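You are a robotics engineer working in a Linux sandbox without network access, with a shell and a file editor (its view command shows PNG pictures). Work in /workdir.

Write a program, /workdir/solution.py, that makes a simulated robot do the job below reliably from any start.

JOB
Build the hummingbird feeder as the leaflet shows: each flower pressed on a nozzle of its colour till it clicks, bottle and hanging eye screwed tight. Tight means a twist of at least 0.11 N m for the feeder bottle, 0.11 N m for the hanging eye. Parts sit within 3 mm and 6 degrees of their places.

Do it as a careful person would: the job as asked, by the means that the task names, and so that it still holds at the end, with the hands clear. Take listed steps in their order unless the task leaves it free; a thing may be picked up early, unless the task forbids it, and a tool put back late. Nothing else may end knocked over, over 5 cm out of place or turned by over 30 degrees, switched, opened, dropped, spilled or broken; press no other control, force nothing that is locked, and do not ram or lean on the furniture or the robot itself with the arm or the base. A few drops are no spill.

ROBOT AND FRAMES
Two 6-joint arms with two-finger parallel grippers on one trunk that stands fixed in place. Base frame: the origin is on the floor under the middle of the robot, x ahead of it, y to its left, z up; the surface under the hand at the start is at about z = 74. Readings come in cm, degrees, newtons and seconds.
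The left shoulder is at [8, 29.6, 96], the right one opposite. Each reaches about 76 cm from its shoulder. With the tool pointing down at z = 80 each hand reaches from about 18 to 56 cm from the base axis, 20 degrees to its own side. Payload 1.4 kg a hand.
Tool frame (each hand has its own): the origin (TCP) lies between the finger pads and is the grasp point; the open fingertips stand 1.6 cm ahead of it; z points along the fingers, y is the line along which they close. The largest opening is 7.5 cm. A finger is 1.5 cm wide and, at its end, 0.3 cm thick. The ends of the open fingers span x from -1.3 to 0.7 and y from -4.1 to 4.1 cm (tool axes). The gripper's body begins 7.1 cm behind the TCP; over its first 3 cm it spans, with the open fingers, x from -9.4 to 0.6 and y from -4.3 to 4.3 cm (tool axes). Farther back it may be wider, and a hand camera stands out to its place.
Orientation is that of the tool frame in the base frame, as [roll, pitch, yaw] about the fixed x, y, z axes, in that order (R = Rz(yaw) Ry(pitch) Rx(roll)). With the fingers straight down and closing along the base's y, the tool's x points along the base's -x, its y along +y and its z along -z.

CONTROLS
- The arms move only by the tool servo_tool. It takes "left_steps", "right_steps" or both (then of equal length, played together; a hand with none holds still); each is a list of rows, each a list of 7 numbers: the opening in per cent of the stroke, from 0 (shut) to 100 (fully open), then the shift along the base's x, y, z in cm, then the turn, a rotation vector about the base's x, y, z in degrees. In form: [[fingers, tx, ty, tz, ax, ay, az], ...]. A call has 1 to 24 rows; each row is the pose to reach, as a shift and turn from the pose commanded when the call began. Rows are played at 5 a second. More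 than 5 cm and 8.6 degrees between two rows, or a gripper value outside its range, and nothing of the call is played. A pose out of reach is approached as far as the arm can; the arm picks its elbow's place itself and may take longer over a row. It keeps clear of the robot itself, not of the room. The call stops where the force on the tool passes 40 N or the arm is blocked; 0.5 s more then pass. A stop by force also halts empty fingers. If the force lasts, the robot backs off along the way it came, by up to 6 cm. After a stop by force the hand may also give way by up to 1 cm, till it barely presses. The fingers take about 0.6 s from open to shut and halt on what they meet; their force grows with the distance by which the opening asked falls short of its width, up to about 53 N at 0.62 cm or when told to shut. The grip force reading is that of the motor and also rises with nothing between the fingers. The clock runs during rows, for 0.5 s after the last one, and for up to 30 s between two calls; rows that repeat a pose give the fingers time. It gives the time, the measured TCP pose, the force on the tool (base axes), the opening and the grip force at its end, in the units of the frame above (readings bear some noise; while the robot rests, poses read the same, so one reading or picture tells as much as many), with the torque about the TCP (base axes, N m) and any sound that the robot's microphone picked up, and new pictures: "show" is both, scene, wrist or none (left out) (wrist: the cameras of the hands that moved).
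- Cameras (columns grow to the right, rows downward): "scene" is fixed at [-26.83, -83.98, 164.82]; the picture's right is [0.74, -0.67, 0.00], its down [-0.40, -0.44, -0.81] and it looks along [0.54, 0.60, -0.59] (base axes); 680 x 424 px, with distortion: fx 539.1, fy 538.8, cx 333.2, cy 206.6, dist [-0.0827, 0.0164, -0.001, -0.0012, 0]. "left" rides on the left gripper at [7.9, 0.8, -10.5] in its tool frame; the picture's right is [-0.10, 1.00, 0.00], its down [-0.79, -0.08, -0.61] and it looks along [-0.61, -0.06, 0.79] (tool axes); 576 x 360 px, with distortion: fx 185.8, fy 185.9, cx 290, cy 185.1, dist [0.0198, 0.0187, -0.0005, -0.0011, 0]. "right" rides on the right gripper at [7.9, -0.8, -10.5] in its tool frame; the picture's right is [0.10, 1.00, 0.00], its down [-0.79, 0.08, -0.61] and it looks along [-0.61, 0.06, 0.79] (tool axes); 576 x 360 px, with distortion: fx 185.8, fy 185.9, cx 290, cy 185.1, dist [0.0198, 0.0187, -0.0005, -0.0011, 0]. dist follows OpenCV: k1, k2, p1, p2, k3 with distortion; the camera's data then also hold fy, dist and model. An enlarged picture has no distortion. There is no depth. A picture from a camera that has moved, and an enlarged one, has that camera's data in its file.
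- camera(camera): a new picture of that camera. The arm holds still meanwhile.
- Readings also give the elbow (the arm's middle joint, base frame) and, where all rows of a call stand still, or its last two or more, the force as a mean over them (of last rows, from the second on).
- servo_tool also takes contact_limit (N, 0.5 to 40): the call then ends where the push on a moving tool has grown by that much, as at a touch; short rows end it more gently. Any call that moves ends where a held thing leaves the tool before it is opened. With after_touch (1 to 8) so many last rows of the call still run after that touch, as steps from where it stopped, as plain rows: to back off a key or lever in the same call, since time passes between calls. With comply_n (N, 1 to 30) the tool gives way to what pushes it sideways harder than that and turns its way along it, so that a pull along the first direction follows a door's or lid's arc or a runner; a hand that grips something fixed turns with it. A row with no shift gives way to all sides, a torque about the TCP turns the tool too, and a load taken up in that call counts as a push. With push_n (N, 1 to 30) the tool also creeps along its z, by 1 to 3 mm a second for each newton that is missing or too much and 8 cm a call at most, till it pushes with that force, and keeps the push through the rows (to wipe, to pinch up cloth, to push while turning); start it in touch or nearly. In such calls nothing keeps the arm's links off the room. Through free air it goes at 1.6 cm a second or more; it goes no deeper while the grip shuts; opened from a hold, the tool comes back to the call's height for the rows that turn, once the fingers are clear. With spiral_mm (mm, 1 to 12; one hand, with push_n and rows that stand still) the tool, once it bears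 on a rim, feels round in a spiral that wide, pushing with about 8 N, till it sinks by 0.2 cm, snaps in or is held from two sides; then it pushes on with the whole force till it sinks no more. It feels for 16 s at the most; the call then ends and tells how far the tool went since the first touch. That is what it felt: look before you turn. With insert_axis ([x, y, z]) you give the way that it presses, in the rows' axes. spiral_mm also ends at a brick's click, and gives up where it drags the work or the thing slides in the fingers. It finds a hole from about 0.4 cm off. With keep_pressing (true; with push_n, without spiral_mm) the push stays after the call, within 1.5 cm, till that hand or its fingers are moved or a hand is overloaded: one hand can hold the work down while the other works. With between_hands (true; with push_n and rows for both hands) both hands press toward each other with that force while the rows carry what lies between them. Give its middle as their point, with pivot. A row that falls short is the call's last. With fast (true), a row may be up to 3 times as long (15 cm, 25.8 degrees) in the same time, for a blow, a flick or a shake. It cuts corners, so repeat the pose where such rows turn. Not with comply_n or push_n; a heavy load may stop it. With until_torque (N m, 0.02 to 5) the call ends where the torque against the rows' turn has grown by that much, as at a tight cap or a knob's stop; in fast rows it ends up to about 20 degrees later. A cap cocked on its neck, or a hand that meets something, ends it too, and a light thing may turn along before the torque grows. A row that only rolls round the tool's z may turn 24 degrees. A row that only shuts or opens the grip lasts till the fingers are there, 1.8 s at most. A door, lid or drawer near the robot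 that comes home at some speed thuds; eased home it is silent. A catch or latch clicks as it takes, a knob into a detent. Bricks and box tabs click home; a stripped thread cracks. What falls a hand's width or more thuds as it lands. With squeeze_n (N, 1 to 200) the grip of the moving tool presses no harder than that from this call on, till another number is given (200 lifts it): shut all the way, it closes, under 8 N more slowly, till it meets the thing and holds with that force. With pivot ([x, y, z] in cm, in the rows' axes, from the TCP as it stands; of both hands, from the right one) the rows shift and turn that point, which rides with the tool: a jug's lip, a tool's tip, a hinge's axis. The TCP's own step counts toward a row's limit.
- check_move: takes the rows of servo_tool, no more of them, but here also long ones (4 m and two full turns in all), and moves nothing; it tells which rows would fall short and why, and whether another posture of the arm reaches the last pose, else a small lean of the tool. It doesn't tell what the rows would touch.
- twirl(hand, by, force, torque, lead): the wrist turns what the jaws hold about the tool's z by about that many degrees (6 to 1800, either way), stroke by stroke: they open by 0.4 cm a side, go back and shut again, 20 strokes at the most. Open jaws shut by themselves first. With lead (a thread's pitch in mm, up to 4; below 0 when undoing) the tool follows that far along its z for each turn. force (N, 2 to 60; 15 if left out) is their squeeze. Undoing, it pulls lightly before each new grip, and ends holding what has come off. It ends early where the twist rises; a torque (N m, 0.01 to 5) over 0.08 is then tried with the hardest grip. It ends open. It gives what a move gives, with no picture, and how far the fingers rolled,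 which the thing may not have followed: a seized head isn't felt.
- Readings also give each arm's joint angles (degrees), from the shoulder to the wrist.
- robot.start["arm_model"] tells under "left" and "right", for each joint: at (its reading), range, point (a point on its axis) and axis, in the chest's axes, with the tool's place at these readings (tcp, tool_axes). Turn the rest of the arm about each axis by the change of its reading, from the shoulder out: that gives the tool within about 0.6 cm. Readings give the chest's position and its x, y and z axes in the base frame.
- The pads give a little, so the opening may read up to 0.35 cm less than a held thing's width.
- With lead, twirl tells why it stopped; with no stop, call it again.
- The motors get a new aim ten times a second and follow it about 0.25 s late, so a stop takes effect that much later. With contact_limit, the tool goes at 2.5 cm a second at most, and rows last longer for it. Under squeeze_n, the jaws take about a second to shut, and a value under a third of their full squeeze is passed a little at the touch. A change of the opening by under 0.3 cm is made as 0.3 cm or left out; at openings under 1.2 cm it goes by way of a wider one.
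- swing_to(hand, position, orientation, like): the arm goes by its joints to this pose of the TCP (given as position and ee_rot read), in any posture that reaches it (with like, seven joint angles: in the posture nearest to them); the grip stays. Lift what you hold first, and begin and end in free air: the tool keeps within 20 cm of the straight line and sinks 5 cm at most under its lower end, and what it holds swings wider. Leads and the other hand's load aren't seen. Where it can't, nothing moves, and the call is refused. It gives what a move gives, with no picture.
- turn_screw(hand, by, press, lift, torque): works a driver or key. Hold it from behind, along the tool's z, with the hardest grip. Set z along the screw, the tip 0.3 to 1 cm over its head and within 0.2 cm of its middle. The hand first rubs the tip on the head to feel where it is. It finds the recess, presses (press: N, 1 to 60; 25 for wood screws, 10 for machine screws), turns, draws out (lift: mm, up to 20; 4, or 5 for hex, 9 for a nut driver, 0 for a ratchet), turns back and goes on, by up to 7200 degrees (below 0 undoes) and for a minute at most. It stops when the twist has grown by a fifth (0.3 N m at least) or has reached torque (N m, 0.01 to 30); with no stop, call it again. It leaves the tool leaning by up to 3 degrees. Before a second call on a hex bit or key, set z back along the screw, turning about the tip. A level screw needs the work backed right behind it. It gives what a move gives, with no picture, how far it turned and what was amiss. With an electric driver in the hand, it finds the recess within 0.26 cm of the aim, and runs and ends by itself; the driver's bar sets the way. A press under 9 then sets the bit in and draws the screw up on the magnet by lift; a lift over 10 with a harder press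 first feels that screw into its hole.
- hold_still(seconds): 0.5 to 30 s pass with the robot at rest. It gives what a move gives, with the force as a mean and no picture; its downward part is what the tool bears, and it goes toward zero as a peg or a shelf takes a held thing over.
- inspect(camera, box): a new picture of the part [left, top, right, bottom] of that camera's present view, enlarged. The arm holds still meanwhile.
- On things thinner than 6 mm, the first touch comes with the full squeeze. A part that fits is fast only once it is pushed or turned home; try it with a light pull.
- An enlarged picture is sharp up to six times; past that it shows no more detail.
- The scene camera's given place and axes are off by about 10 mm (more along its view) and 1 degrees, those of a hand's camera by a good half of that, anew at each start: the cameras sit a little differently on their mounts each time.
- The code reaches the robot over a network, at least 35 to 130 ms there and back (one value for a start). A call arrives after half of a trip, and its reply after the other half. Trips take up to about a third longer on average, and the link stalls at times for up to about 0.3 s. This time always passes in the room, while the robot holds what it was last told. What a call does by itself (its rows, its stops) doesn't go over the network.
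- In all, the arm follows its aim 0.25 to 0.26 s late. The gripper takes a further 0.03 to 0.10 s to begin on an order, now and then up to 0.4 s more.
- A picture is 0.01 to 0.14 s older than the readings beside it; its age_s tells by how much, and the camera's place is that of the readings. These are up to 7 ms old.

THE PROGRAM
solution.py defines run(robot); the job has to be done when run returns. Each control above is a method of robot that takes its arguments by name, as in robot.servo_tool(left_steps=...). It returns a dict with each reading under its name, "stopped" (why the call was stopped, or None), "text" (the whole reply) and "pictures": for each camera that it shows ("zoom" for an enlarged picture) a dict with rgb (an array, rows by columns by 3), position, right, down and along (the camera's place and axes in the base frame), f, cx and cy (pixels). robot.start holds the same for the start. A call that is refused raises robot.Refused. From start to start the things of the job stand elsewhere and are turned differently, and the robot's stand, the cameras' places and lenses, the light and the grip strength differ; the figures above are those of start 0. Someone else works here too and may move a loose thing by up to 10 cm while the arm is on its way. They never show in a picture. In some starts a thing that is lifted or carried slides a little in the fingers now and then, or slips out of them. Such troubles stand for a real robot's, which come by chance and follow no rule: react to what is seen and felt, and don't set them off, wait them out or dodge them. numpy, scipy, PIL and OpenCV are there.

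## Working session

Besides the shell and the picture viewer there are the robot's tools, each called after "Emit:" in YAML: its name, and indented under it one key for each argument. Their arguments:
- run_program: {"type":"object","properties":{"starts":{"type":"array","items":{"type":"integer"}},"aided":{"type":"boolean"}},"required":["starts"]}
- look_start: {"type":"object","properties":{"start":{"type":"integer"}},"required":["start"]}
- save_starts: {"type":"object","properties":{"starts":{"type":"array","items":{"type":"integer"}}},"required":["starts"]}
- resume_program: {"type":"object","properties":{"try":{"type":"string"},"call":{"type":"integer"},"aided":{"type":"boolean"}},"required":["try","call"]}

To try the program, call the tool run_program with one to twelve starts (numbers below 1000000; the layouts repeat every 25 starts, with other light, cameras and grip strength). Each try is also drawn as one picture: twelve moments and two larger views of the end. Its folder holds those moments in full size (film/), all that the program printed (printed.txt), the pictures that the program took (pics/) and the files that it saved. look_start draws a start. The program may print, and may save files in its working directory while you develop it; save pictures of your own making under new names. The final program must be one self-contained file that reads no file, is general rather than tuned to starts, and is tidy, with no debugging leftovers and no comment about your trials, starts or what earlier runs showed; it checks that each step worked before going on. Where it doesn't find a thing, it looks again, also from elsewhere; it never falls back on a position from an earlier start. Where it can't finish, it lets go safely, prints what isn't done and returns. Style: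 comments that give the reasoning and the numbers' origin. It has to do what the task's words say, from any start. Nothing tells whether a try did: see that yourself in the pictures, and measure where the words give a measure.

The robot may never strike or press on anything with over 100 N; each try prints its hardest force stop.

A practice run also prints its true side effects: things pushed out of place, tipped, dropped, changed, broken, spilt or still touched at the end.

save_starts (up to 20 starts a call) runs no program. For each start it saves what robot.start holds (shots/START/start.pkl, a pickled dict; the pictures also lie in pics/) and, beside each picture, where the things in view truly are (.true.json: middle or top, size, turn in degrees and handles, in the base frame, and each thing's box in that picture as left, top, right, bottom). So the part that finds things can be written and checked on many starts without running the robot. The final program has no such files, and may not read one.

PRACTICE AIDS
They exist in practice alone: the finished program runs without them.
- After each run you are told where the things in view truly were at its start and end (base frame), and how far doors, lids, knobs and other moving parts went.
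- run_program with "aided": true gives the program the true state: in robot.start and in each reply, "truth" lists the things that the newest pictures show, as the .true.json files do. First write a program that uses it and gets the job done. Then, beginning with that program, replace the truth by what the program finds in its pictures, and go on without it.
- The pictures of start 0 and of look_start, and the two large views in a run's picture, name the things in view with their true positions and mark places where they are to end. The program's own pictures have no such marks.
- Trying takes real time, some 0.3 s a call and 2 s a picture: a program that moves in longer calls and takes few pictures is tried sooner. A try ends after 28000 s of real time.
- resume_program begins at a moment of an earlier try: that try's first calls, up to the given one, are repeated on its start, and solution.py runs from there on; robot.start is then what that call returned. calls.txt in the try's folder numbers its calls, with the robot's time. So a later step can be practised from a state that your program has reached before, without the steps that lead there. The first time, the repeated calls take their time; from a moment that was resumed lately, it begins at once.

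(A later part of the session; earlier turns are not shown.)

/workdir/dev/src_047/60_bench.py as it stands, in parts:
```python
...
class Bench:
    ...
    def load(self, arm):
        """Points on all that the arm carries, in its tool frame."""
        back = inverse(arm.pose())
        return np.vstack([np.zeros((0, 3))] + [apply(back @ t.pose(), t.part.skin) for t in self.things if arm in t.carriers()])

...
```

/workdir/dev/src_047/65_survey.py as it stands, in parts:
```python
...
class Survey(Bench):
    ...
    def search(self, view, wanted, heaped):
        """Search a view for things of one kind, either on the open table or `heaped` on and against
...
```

View /workdir/pics/a.png

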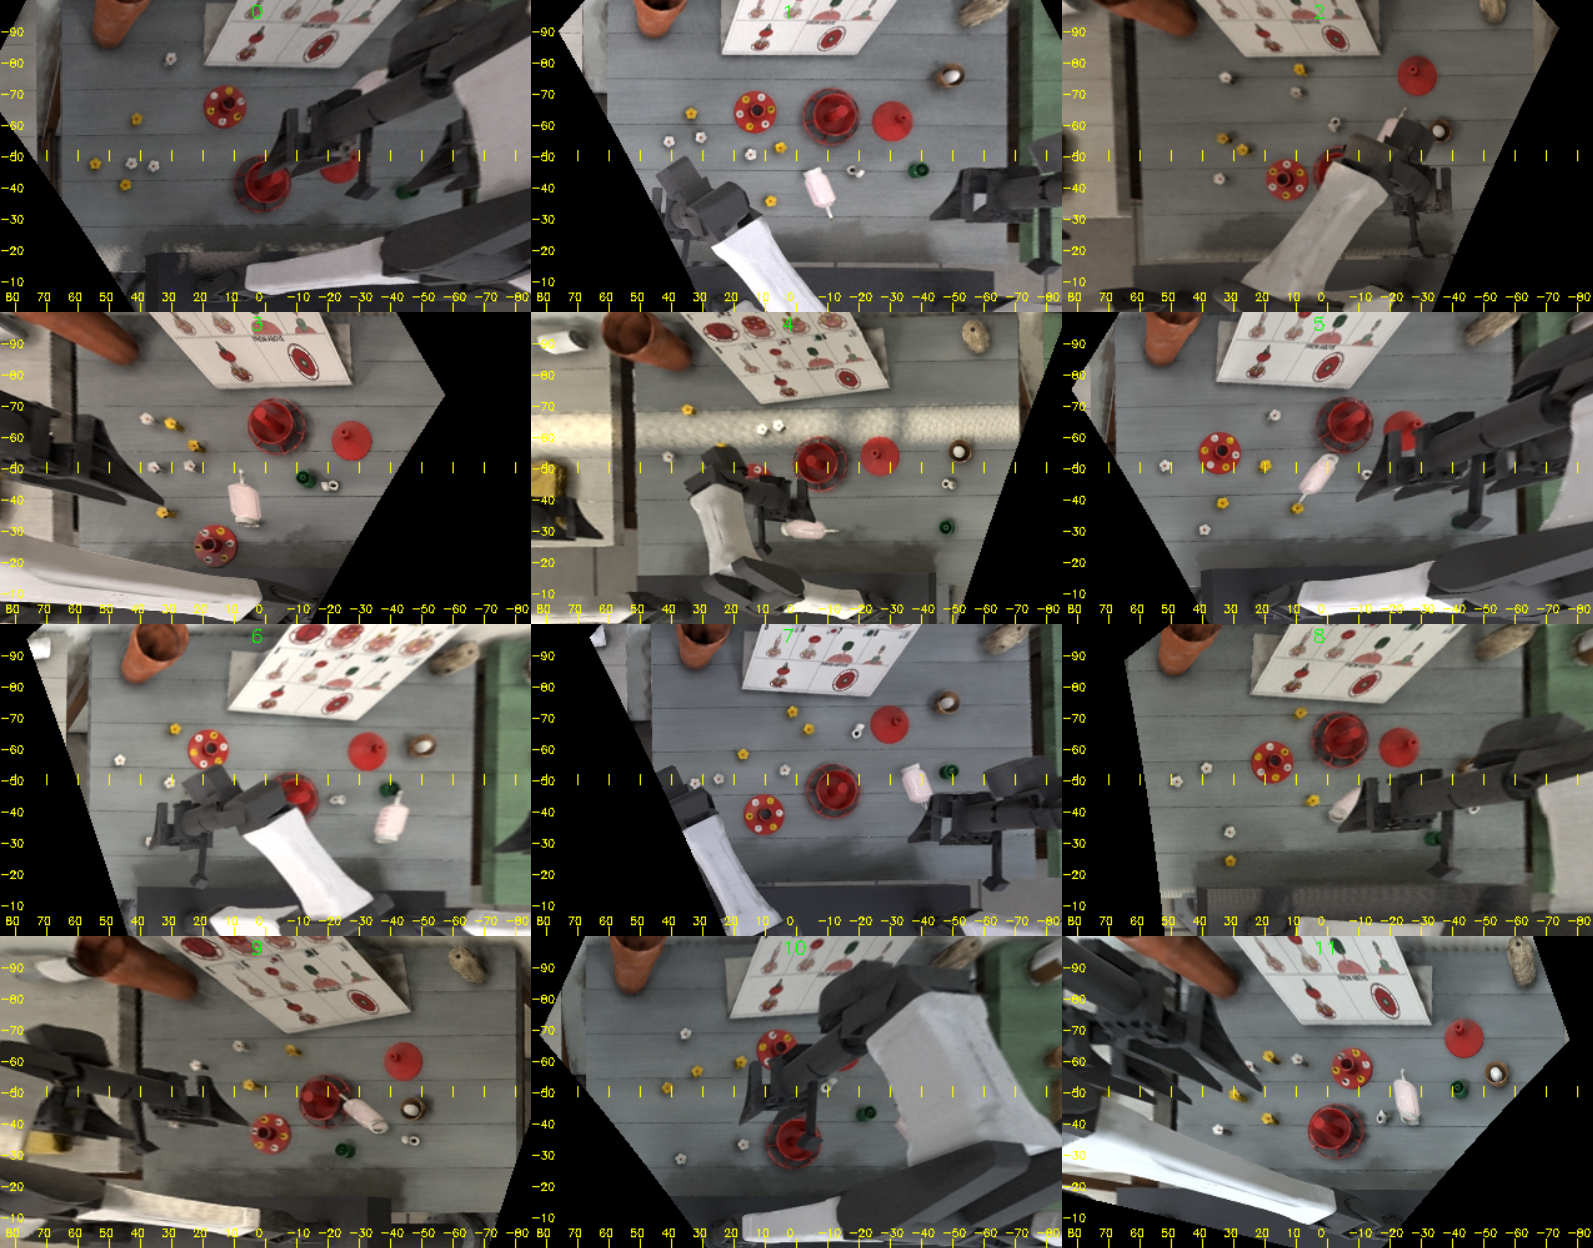

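```bash
cd /workdir; for d in runs/047* runs/038*; do echo "$(basename $d) $(dev/sm $(basename $d) 'STEP hood' | sed -n '1,/STEP ant/p' | grep "carry\|align\|slip_on" | sed 's/^ *\[[0-9]*\] //; s/  */ /g; s/slid.*//; s/ tilt0//; s/slip_on [a-z]* //; s/F\[.*//; s/align [a-z]* //' | tr '\n' ' ')"; done | cut -c1-700
```

```text
047_start275 carry right q[30 19 76 81 0 -8] tilt1  off[0.05 0.02 6.9 ] err[-0.01 0.1 -0.05] True off[-0.11 0.05 0.04]  
047_start276 carry right q[42 3 95 61 2 5] tilt20  off[-0.01 0.01 6.94] err[-0.02 0.1 -0.11] True off[ 0.03 -0.01 -0. ]  
047_start277 carry right q[ 42 -23 123 31 8 2] tilt44  off[0.09 0.02 6.99] err[-0.01 -0.1 -0.06] False off[1.08 1.22 4.75]  off[0.04 0.04 7.05] err[-0.06 -0.19 -0.1 ] False off[1.14 1.27 4.74]  off[0.16 0.04 6.8 ] err[-0.04 -0.2 -0.05] False off[1.37 1.29 4.82]  off[0.06 0.08 7. ] err[-0.03 -0.26 -0.05] False off[0.96 1.38 4.84]  off[-0.07 0.11 7.03] err[-0.07 -0.15 -0.02] False off[1.03 1.24 4.86]  off[-0.06 -0.13 6.99] err[-0.16 -0.2 0.04] True off[-0. 0.04 0.08]  
047_start278 carry right q[ 39 15 80 80 1 -55]  off[-0.03 -0.03 6.85] err[ 0.06 0.04 -0.1 ] True off[-0.07 0.05 -0.01]  
047_start279 carry right q[45 16 79 76 -1 4] tilt10  off[-0.03 -0.04 6.82] err[-0.07 -0.12 -0.13] False off[0.06 0.17 4.45]  off[-0.09 0.03 7.03] err[-0.02 -0.16 -0.22] True off[-0.02 -0.08 -0.05]  
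047_start280 carry right q[ 37 16 80 81 -1 -49]  off[ 0.06 -0.07 6.91] err[-0.02 0.14 -0.04] True off[-0.14 0.18 0.11]  
047_start281 carry right q[41 4 94 61 3 6] tilt21  off[0.08 0.04 6.93] err[-0.01 0.19 -0.12] True off[-0.04 0.04 0.01]  
047_start282 carry right q[ 40 -11 114 40 3 10] tilt39  off[-0.07 -0.04 6.85] err[ 0.03 0.17 -0.1 ] True off[-0.14 0.04 0.02]  
047_start283 carry right q[ 29 10 90 79 12 -92] tilt10  off[0.06 0. 6.9 ] err[-0.04 0.15 -0.05] True off[-0.01 0.19 0.08]  
047_start284 
047_start285 carry right q[ 41 -7 107 49 -3 -5] tilt31  off[-0.01 -0.01 6.8 ] err[-0.02 0.16 -0.15] True off[-0.09 0.05 0. ]  
047_start286 carry right q[ 46 -17 117 37 2 1] tilt38  off[0.01 0.03 6.85] err[-0.09 -0.15 -0. ] True off[0.13 0.26 0.06]  
038_start125 carry right q[ 37 17 77 81 0 -43]  off[ 0.02 -0.08 6.85] err[-0.09 0.07 -0. ] True off[-0.18 0.2 0.02]  
038_start126 carry right q[42 4 94 61 2 5] tilt20  off[0.01 0.02 6.76] err[-0.01 0.13 -0.09] tilt1 True off[-0.07 0.03 -0. ]  
038_start127 
038_start128 carry right q[45 11 84 70 0 5] tilt10  off[-0.04 0.04 6.9 ] err[-0.13 0.03 0.05] True off[-0.23 0.05 0.07]  
038_start129 carry right q[45 15 80 75 -1 5] tilt10  off[-0.05 0.04 6.89] err[-0.05 -0.08 -0.16] True off[-0.09 -0.02 0.03]  
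038_start131 carry right q[44 19 76 65 2 4] tilt20  off[-0.07 -0.02 6.84] err[-0.11 0.06 -0.11] tilt1 True off[-0.02 -0.1 0.04]  
038_start132 carry right q[ 40 -11 114 40 -1 4] tilt38  off[0.01 0.03 6.82] err[-0. 0.16 -0.13] tilt1 True off[-0.12 0.03 0.02]  
038_start133 carry right q[ 27 12 89 79 12 -92] tilt10  off[ 0.05 -0.05 6.82] err[-0.08 0.25 -0.03] True off[-0.01 0.08 0.1 ]  
038_start134 carry right q[37 3 96 65 0 1] tilt19  off[-0.02 0.02 6.84] err[-0.04 -0.17 -0.21] tilt1 True off[-0.13 -0.1 -0.01]  
038_start135 carry right q[ 40 -6 106 50 2 4] tilt30  off[-0.01 0.04 6.78] err[-0.11 0.07 -0.07] True off[-0.11 0.03 0.03]  
038_start136 carry right q[ 43 -15 116 36 -3 -6] tilt39  off[0.03 0.07 6.73] err[-0.05 -0.14 -0.12] False off[1.09 1.27 4.74]  off[-0.02 0.01 6.85] err[-0.01 -0.11 -0.1 ] True off[0.03 0.08 0.04]  
```

```bash
cd /workdir; dev/sm 047_start275 "STEP yellow flower 1" 150 | head -12; dev/sm 047_start275 "STEP bottle" 150 | head -16;  dev/sm 047_start278 "STEP bottle" 150 | head -10
```

```text
STEP yellow flower 1 call 87 clock 142.0
  [87] pick left yellow flower slant0 tilt0 at[37 47 77]
yellow flower 1: the fingers closed to 0.0 cm on the yellow flower
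  [98] recover 
  [102] pick left yellow flower slant0 tilt0 at[37 47 77]
yellow flower 1: the yellow flower is not where it was
  [106] recover 
  [110] pick left yellow flower slant10 tilt10 at[39 53 76]
  [117] close_on left yellow flower slant10 tilt10 at[39 53 76] gap 2.96
  [121] carry left  q[-54  58  53  60   0  25] tilt10 slid[0.03 0.03 0.05 0.07 0.36 0.24]
  [154] align left    off[-0.05  0.16  1.42] err[-0.08  0.02 -0.02] tilt1
   [156] servo_tool None {'heard': 'snap'}
STEP bottle call 351 clock 548.5
  [351] fetch bottle
  [351] pick right bottle slant-45 tilt44 at[ 62 -21  77]
  [362] close_on right bottle slant-45 tilt44 at[ 62 -21  77] gap 5.47
  [366] carry right  q[  0  57  68  69 -42  65] tilt44 slid[-0.07  0.02  0.04 -0.13  0.24 -0.13]
  [374] set_down right   
  [374] pick right bottle slant-0 tilt0 at[ 45 -44  84]
  [384] close_on right bottle slant-0 tilt0 at[ 45 -44  84] gap 5.47
  [387] carry right  q[44 24 89 63  0  2] tilt1 slid[-0.04  0.    0.01 -0.07 -0.05 -0.  ]
  [404] align right    off[0.1  0.02 0.59] err[ 0.    0.24 -0.29] tilt0
  [410] touch_on right    True off[ 0.12  0.05 -0.21] F[3.4, 5.2, 0.0] err[ 0.15  0.32 -0.2 ] tilt1
  [417] height_of right bottle 0.84 err[ 0.03  0.12 -0.16] tilt0
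  [417] regrip right bottle
  [422] close_on right bottle slant-0 tilt0 at[30 -7 89] gap 5.41
  [431] stroke right bottle basin  push10 [0.03, 0.09, 0.1, 0.13, 0.09, 0.09] z88.98 217/0
  [431] regrip right bottle
STEP bottle call 311 clock 492.9
  [311] pick left bottle slant-10 tilt10 at[38 46 84]
  [320] close_on left bottle slant-10 tilt10 at[38 46 84] gap 5.51
  [324] carry left  q[-65  43  60  78   9 -85] tilt9 slid[-0.07 -0.02  0.14  0.26  0.26  0.05]
  [339] align left    off[-0.05  0.03  0.45] err[-0.1   0.25 -0.33] tilt1
  [344] touch_on left    False off[-0.83  0.21  0.81] F[-4.2, 9.5, -3.2] err[-0.25  0.37 -0.28] tilt2
  [352] align left    off[0.04 0.05 0.45] err[-0.03  0.02 -0.33] tilt0
  [358] touch_on left    True off[-0.2  -0.14 -0.26] F[3.7, -5.4, -0.4] err[-0.27 -0.16 -0.34] tilt0
  [365] height_of left bottle 0.84 err[-0.01 -0.05 -0.16] tilt0
  [365] regrip right bottle
```

```bash
cd /workdir; python3 - <<'E'
import json,glob,re,numpy as np
np.set_printoptions(precision=2,suppress=True)
f=sorted(glob.glob('/workdir/shots/*/pics/*scene*.true.json')+glob.glob('/workdir/shots/*/*scene*.true.json'))[0]
j=json.load(open(f)); 
for t in (j if isinstance(j,list) else j.get('things',j)):
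    if any(k in t['name'] for k in('hood','bottle','cup','basin','cover','eye')): print(t['name'],t['size'])
from collections import defaultdict
D=defaultdict(list)
for d in sorted(glob.glob('/workdir/runs/047*')+glob.glob('/workdir/runs/038*')):
    step=None
    cam=np.array(json.load(open(d+'/pics/000_scene.json'))['position']); u=np.array([30,-8])-cam[:2]; u/=np.linalg.norm(u)
    for l in open(d+'/log.txt'):
        if l.startswith('STEP'): step=re.sub(r' \d','',l[5:].split(' call')[0])
        m=re.search(r'\] (align|height_of) (\w+).*err\[(.*?)\]',l)
        if m:
            e=np.array(m[3].split(),float); D[step,m[1],m[2]].append([e[:2]@u,e[0]*-u[1]+e[1]*u[0],e[2],e[0],e[1]])
for k,v in D.items():
    v=np.array(v); print(k,len(v),'mean(los,across,z,x,y)',v.mean(0),'sd',v.std(0))
E
```

```text
feeder basin [17.3, 17.3, 5.4]
feeder cover [12.9, 12.9, 1.8]
rain hood [12.4, 12.4, 3.4]
ant cup [4.4, 4.4, 2.0]
feeder bottle [5.6, 5.6, 16.6]
hanging eye [2.6, 2.4, 4.0]
('cover', 'align', 'left') 19 mean(los,across,z,x,y) [-0.09  0.02  0.08  0.    0.11] sd [0.08 0.05 0.07 0.05 0.06]
('cover', 'height_of', 'left') 19 mean(los,across,z,x,y) [-0.07  0.02  0.15 -0.01  0.07] sd [0.06 0.05 0.03 0.05 0.06]
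('yellow flower', 'align', 'left') 70 mean(los,across,z,x,y) [-0.    0.04  0.01  0.02  0.03] sd [0.13 0.19 0.06 0.17 0.15]
('white flower', 'align', 'left') 64 mean(los,across,z,x,y) [0.01 0.01 0.05 0.01 0.05] sd [0.11 0.1  0.07 0.1  0.1 ]
('bottle', 'align', 'left') 10 mean(los,across,z,x,y) [-0.01  0.03 -0.14 -0.01  0.05] sd [0.1  0.09 0.13 0.08 0.1 ]
('bottle', 'height_of', 'left') 9 mean(los,across,z,x,y) [ 0.03  0.01 -0.06  0.03  0.  ] sd [0.06 0.03 0.06 0.02 0.06]
('bottle', 'height_of', 'right') 33 mean(los,across,z,x,y) [ 0.02  0.01 -0.07  0.03  0.02] sd [0.05 0.03 0.09 0.01 0.05]
('hood', 'align', 'right') 28 mean(los,across,z,x,y) [-0.14  0.   -0.08 -0.05 -0.01] sd [0.06 0.05 0.06 0.05 0.15]
('hood', 'height_of', 'right') 21 mean(los,across,z,x,y) [-0.07  0.01 -0.01 -0.03  0.02] sd [0.06 0.05 0.06 0.05 0.08]
('ant cup', 'align', 'right') 21 mean(los,across,z,x,y) [-0.13  0.01 -0.08 -0.02  0.07] sd [0.08 0.06 0.07 0.06 0.13]
('ant cup', 'height_of', 'right') 21 mean(los,across,z,x,y) [-0.13  0.01 -0.   -0.02  0.06] sd [0.09 0.04 0.07 0.05 0.14]
('hanging eye', 'align', 'right') 19 mean(los,across,z,x,y) [-0.1   0.02 -0.12  0.01  0.12] sd [0.14 0.08 0.08 0.08 0.13]
('hanging eye', 'height_of', 'right') 39 mean(los,across,z,x,y) [-0.15  0.01 -0.1  -0.02  0.07] sd [0.07 0.03 0.06 0.04 0.14]
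('bottle', 'align', 'right') 12 mean(los,across,z,x,y) [-0.07 -0.   -0.12  0.01  0.09] sd [0.11 0.09 0.13 0.09 0.1 ]
('cover', 'align', 'right') 3 mean(los,across,z,x,y) [-0.05 -0.05  0.04  0.03 -0.04] sd [0.04 0.03 0.03 0.04 0.05]
('cover', 'height_of', 'right') 3 mean(los,across,z,x,y) [-0.01  0.02  0.15 -0.01  0.  ] sd [0.02 0.03 0.   0.03 0.02]
('hanging eye', 'align', 'left') 3 mean(los,across,z,x,y) [-0.13  0.05 -0.17  0.03 -0.05] sd [0.14 0.07 0.1  0.05 0.19]
('hanging eye', 'height_of', 'left') 3 mean(los,across,z,x,y) [-0.14  0.03 -0.11 -0.01  0.01] sd [0.06 0.01 0.04 0.03 0.15]
```

```bash
cd /workdir; dev/sm 047_start275 "STEP bottle" 150 | sed -n '16,48p'; cat runs/047_start275/printed.txt | head; cat runs/047_start275/calls.txt | grep -v "servo_tool$\|inspect$\|camera$" | head
```

```text
  [431] regrip right bottle
  [438] close_on right bottle slant-0 tilt0 at[30 -7 89] gap 5.47
  [446] stroke right bottle basin  push10 [0.11, 0.06, 0.07, 0.1, 0.08] z88.90 427/0
  [446] regrip right bottle
  [452] close_on right bottle slant0 tilt0 at[30 -7 89] gap 5.51
  [461] stroke right bottle basin  push10 [0.04, 0.08, 0.07, 0.08, 0.07, 0.07] z88.60 644/0
  [461] regrip right bottle
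bottle: the fingers closed to 0.0 cm on the bottle
  [469] recover 
  [473] regrip right bottle
bottle: the bottle is not where it was
  [476] recover 
  [477] regrip right bottle
  [482] close_on right bottle slant-0 tilt0 at[ 34 -14  89] gap 5.51
  [491] stroke right bottle basin  push10 [0.03, 0.07, 0.09, 0.06, 0.1, 0.09] z88.42 868/0
  [491] regrip right bottle
  [497] close_on right bottle slant-0 tilt0 at[ 34 -14  89] gap 5.51
  [506] stroke right bottle basin  push18 [0.12, 0.28, 0.25, 0.23, 0.29, 0.26] z88.31 1092/0
  [506] tighten right bottle basin twist 0.175
  [512] height_of right bottle -0.17 err[ 0.02 -0.   -0.17] tilt0
STEP hood call 512 clock 812.3
  [512] pick right hood slant0 tilt0 at[ 44 -20  78]
hood: the hood is not where it was
  [516] recover 
  [517] pick right hood slant0 tilt0 at[ 45 -20  78]
  [525] close_on right hood slant0 tilt0 at[ 45 -20  78] gap 2.65
  [528] carry right  q[30 19 76 81  0 -8] tilt1 slid[ 0.03  0.01 -0.04  0.07 -0.11 -0.  ]
  [544] align right    off[0.05 0.02 6.9 ] err[-0.01  0.1  -0.05] tilt0
  [546] slip_on right    True off[-0.11  0.05  0.04] F[1.4, 0.8, 4.7] 
  [553] height_of right hood 0.14 err[ 0.06 -0.08  0.09] tilt0
STEP ant cup call 553 clock 861.9
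  [553] pick right ant cup slant0 tilt0 at[ 35 -39  76]
  [560] close_on right ant cup slant0 tilt0 at[ 35 -39  76] gap 4.49
END left: [] calls 734 clock 1160.7
stat {'route': [61.0, 5.0], 'servo_tool': [482.0, 2666.0], 'inspect': [158.0, 265.0], 'fit': [1260.0, 80.0], 'camera': [94.0, 152.0]} real 3209
```

```bash
cd /workdir; dev/rg 047_start275 459 478 150| grep -v "flower\|hood\|cup\|eye"; dev/pm 3 520 047_start275:464,470,471,474,475,477
```

```text
   [459] r n2 at[29.19 -7.42 88.64] off[0.96 1.63 1.68] F[1.4, 2.0, 7.1] T[0.19, -0.22, 0.07] g5.51  
   [460] r n2 at[29.26 -7.31 88.71] off[0.67 0.24 0.72] F[0.1, -0.7, 2.3] T[0.12, -0.19, -0.01] g5.51  
   [461] r n3 at[28.93 -7.47 88.6 ] off[0.33 0.08 0.59] F[0.5, -0.7, 0.9] T[0.02, -0.03, -0.02] g6.7  
  [461] stroke right bottle basin  push10 [0.04, 0.08, 0.07, 0.08, 0.07, 0.07] z88.60 644/0
  [461] regrip right bottle
   [462] r n3 at[28.81 -7.55 88.53] off[ 0.21 -0.01  0.51] F[-2.2, -1.0, 0.9] T[0.02, -0.04, 0.01] g7.51  
   [463] r n14 at[30.32 -6.66 88.61] off[-0.02 -0.11 -0.24] F[2.4, 3.7, 0.3] T[-0.04, 0.02, -0.09] g7.51 {'fast': True} 
      fit[464] right basin n302 q0.03 s1.3 d[ 0.35  0.34 -0.01  0.06 -0.03  0.  ] sd[0.39 0.39 0.14] -> [0.04 0.07 0.14]
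      fit[464] right bottle n58 q0.21 s2.0 d[-0.35  0.69  0.05 -0.05  0.03 -0.  ] sd[0.39 0.38 0.2 ] -> [0.12 0.06 0.13]
      fit[465] right basin n255 q0.02 s0.3 d[ 0.08 -0.06  0.   -0.01 -0.01  0.  ] sd[0.39 0.39 0.14] -> [0.07 0.13 0.14]
      fit[465] right bottle n54 q0.20 s2.8 d[-0.59  0.78  0.21 -0.11 -0.13 -0.  ] sd[0.39 0.38 0.2 ] -> [0.11 0.05 0.13]
      fit[466] scene basin n0 q0.00 s0.0 d[0. 0. 0. 0. 0. 0.] sd[0.39 0.47 0.24] -> 0
      fit[466] scene bottle n0 q0.00 s0.0 d[0. 0. 0. 0. 0. 0.] sd[0.39 0.47 0.26] -> 0
      fit[465] right basin n295 q0.23 s2.9 d[ 1.3  -4.18 -0.09  0.01  0.01  0.  ] sd[1.55 1.55 0.15] -> [0.04 0.04 0.09]
      fit[465] right bottle n70 q0.82 s3.1 d[ 1.26 -4.22 -0.15  0.26 -0.45  0.01] sd[1.55 1.55 0.2 ] -> [0.04 0.03 0.07]
      fit[466] scene basin n0 q0.00 s0.0 d[0. 0. 0. 0. 0. 0.] sd[0.18 0.33 0.24] -> 0
      fit[466] scene bottle n0 q0.00 s0.0 d[0. 0. 0. 0. 0. 0.] sd[0.17 0.32 0.23] -> 0
   [467] r n11 at[ 30.98 -11.71  88.83] off[ 0.18 -0.07  0.39] F[0.0, -1.0, 0.3] T[-0.03, 0.0, -0.01] g7.51  
   [468] r n5 at[ 31.13 -11.64  88.77] off[-0.13 -0.26  0.19] F[-3.5, -3.9, -0.4] T[0.02, 0.04, -0.01] g7.51  
   [469] r n3 at[ 31.14 -11.55  88.77] off[-0.12 -0.17  0.2 ] F[-1.1, -0.8, 0.4] T[0.0, 0.07, 0.03] g0.0 {'squeeze_n': 40} 
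  [469] recover 
   [470] r n2 at[ 31.   -11.63  88.77] off[ 0.02 -0.26  0.27] F[-1.7, -1.6, -0.6] T[0.03, 0.01, 0.0] g0.0  
   [471] r n3 at[ 31.   -11.61  88.77] off[ 0.03 -0.24  0.28] F[0.3, -0.9, -0.3] T[-0.01, 0.02, 0.0] g2.99  
   [472] r n7 at[29.21 -7.54 91.84] off[ 0.2  -0.28  0.28] F[-4.8, -6.2, -0.6] T[-0.02, -0.07, -0.01] g2.99  
      fit[473] right basin n213 q0.03 s0.4 d[-0.06 -0.03 -0.01 -0.03  0.06 -0.02] sd[0.18 0.17 0.15] -> [0.12 0.09 0.13]
      fit[473] right bottle n74 q0.10 s0.6 d[-0.04  0.07 -0.   -0.04  0.   -0.  ] sd[0.15 0.15 0.15] -> [0.09 0.05 0.13]
  [473] regrip right bottle
   [474] r n5 at[ 31.11 -11.6   92.53] off[-0.1   0.33 -0.08] F[2.2, 3.5, 1.0] T[-0.01, 0.08, -0.05] g7.38  
      fit[475] right bottle n149 q0.06 s0.9 d[-0.09  0.05  0.07 -0.09  0.14 -0.01] sd[0.16 0.15 0.16] -> [0.09 0.08 0.13]
      fit[476] right bottle n76 q0.13 s2.8 d[-0.33 -0.1   0.21  0.01 -0.19 -0.06] sd[0.16 0.15 0.16] -> [0.11 0.1  0.13]
  [476] recover 
      fit[477] right basin n244 q0.75 s1.0 d[-0.12  0.08 -0.15 -0.01  0.04 -0.  ] sd[10.   10.    0.16] -> [0.03 0.02 0.04]
  [477] regrip right bottle
   [478] r n3 at[ 33.94 -13.65  92.29] off[-0.32  0.29  0.03] F[-5.1, -3.9, -1.2] T[0.04, -0.01, -0.06] g7.38  
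none 047_start275 470
none 047_start275 471
none 047_start275 474
```

View /workdir/pics/a.png

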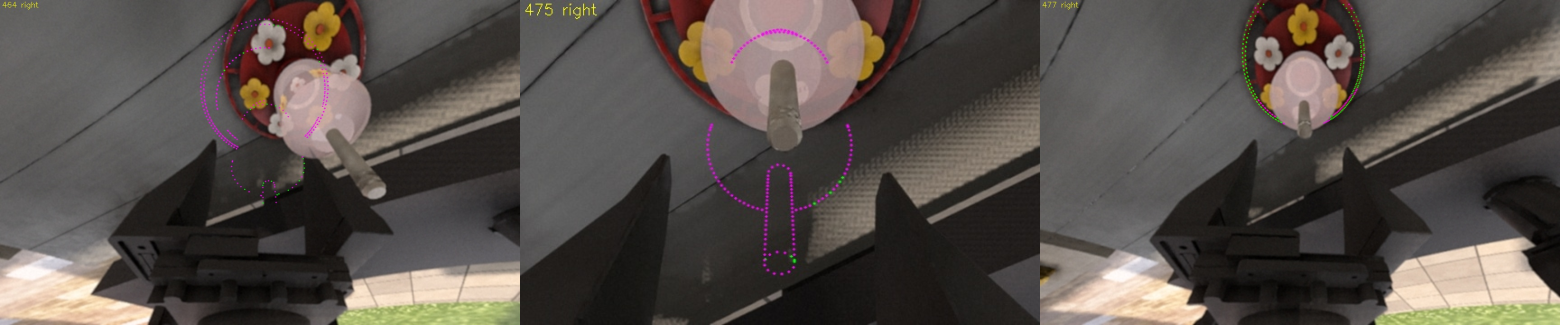

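```bash
cd /workdir; ls; wc -l src/*.py; cat dev/mk; cat dev/f1.py; ls dev | head -100
```

```text
dev
pics
runs
shots
solution.py
src
start0
   180 src/10_geometry.py
   208 src/20_shapes.py
   206 src/30_vision.py
    85 src/35_search.py
   131 src/40_beliefs.py
   239 src/50_arm.py
   243 src/60_bench.py
   120 src/65_survey.py
   408 src/70_handling.py
   379 src/80_assembly.py
  2199 total
#!/bin/bash
cd /workdir; cat src/*.py dev/harness.py dev/h2.py dev/$1 > solution.py; python3 -m pyflakes solution.py 2>/dev/null | grep -v "redefinition" ; python3 -c "import ast;ast.parse(open('solution.py').read())"
def experiment(robot): whole(robot)
a1.py
a2.py
a3.py
a4.py
a5.py
a6.py
a7.py
a8.py
a9.py
al
b1.py
b2.py
b3.py
b4.py
cal.pkl
cand.pkl
canda.pkl
candb.pkl
core.py
d2.py
d3.py
dims.py
e1.py
e2.py
e3.py
e4.py
e5.py
ed.py
f1.py
g1.py
g2.py
h2.py
harness.py
k0.py
kfit.py
kin.py
l1.py
l2.py
l3.py
lay.py
lg
lib0.py
m1.py
m2.py
m3.py
mk
mont.py
mounts.pkl
n1.py
n2.py
n3.py
n4.py
n5.py
n6.py
off.py
off2.py
ov
p1.py
p2.py
plot.py
pm
q1.py
q2.py
q3.py
rec.py
rg
rp.py
s1.py
s10.py
s11.py
s2.py
s3.py
s4.py
s5.py
s6.py
s7.py
s8.py
s9.py
shapes0.py
sm
src_030
src_038
src_047
t1.py
t2.py
tb
views.pkl
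vis0.py
vis1.py
x1.py
x10.py
x11.py
x12.py
x13.py
x2.py
x3.py
x4.py
x5.py
x6.py
x7.py
```

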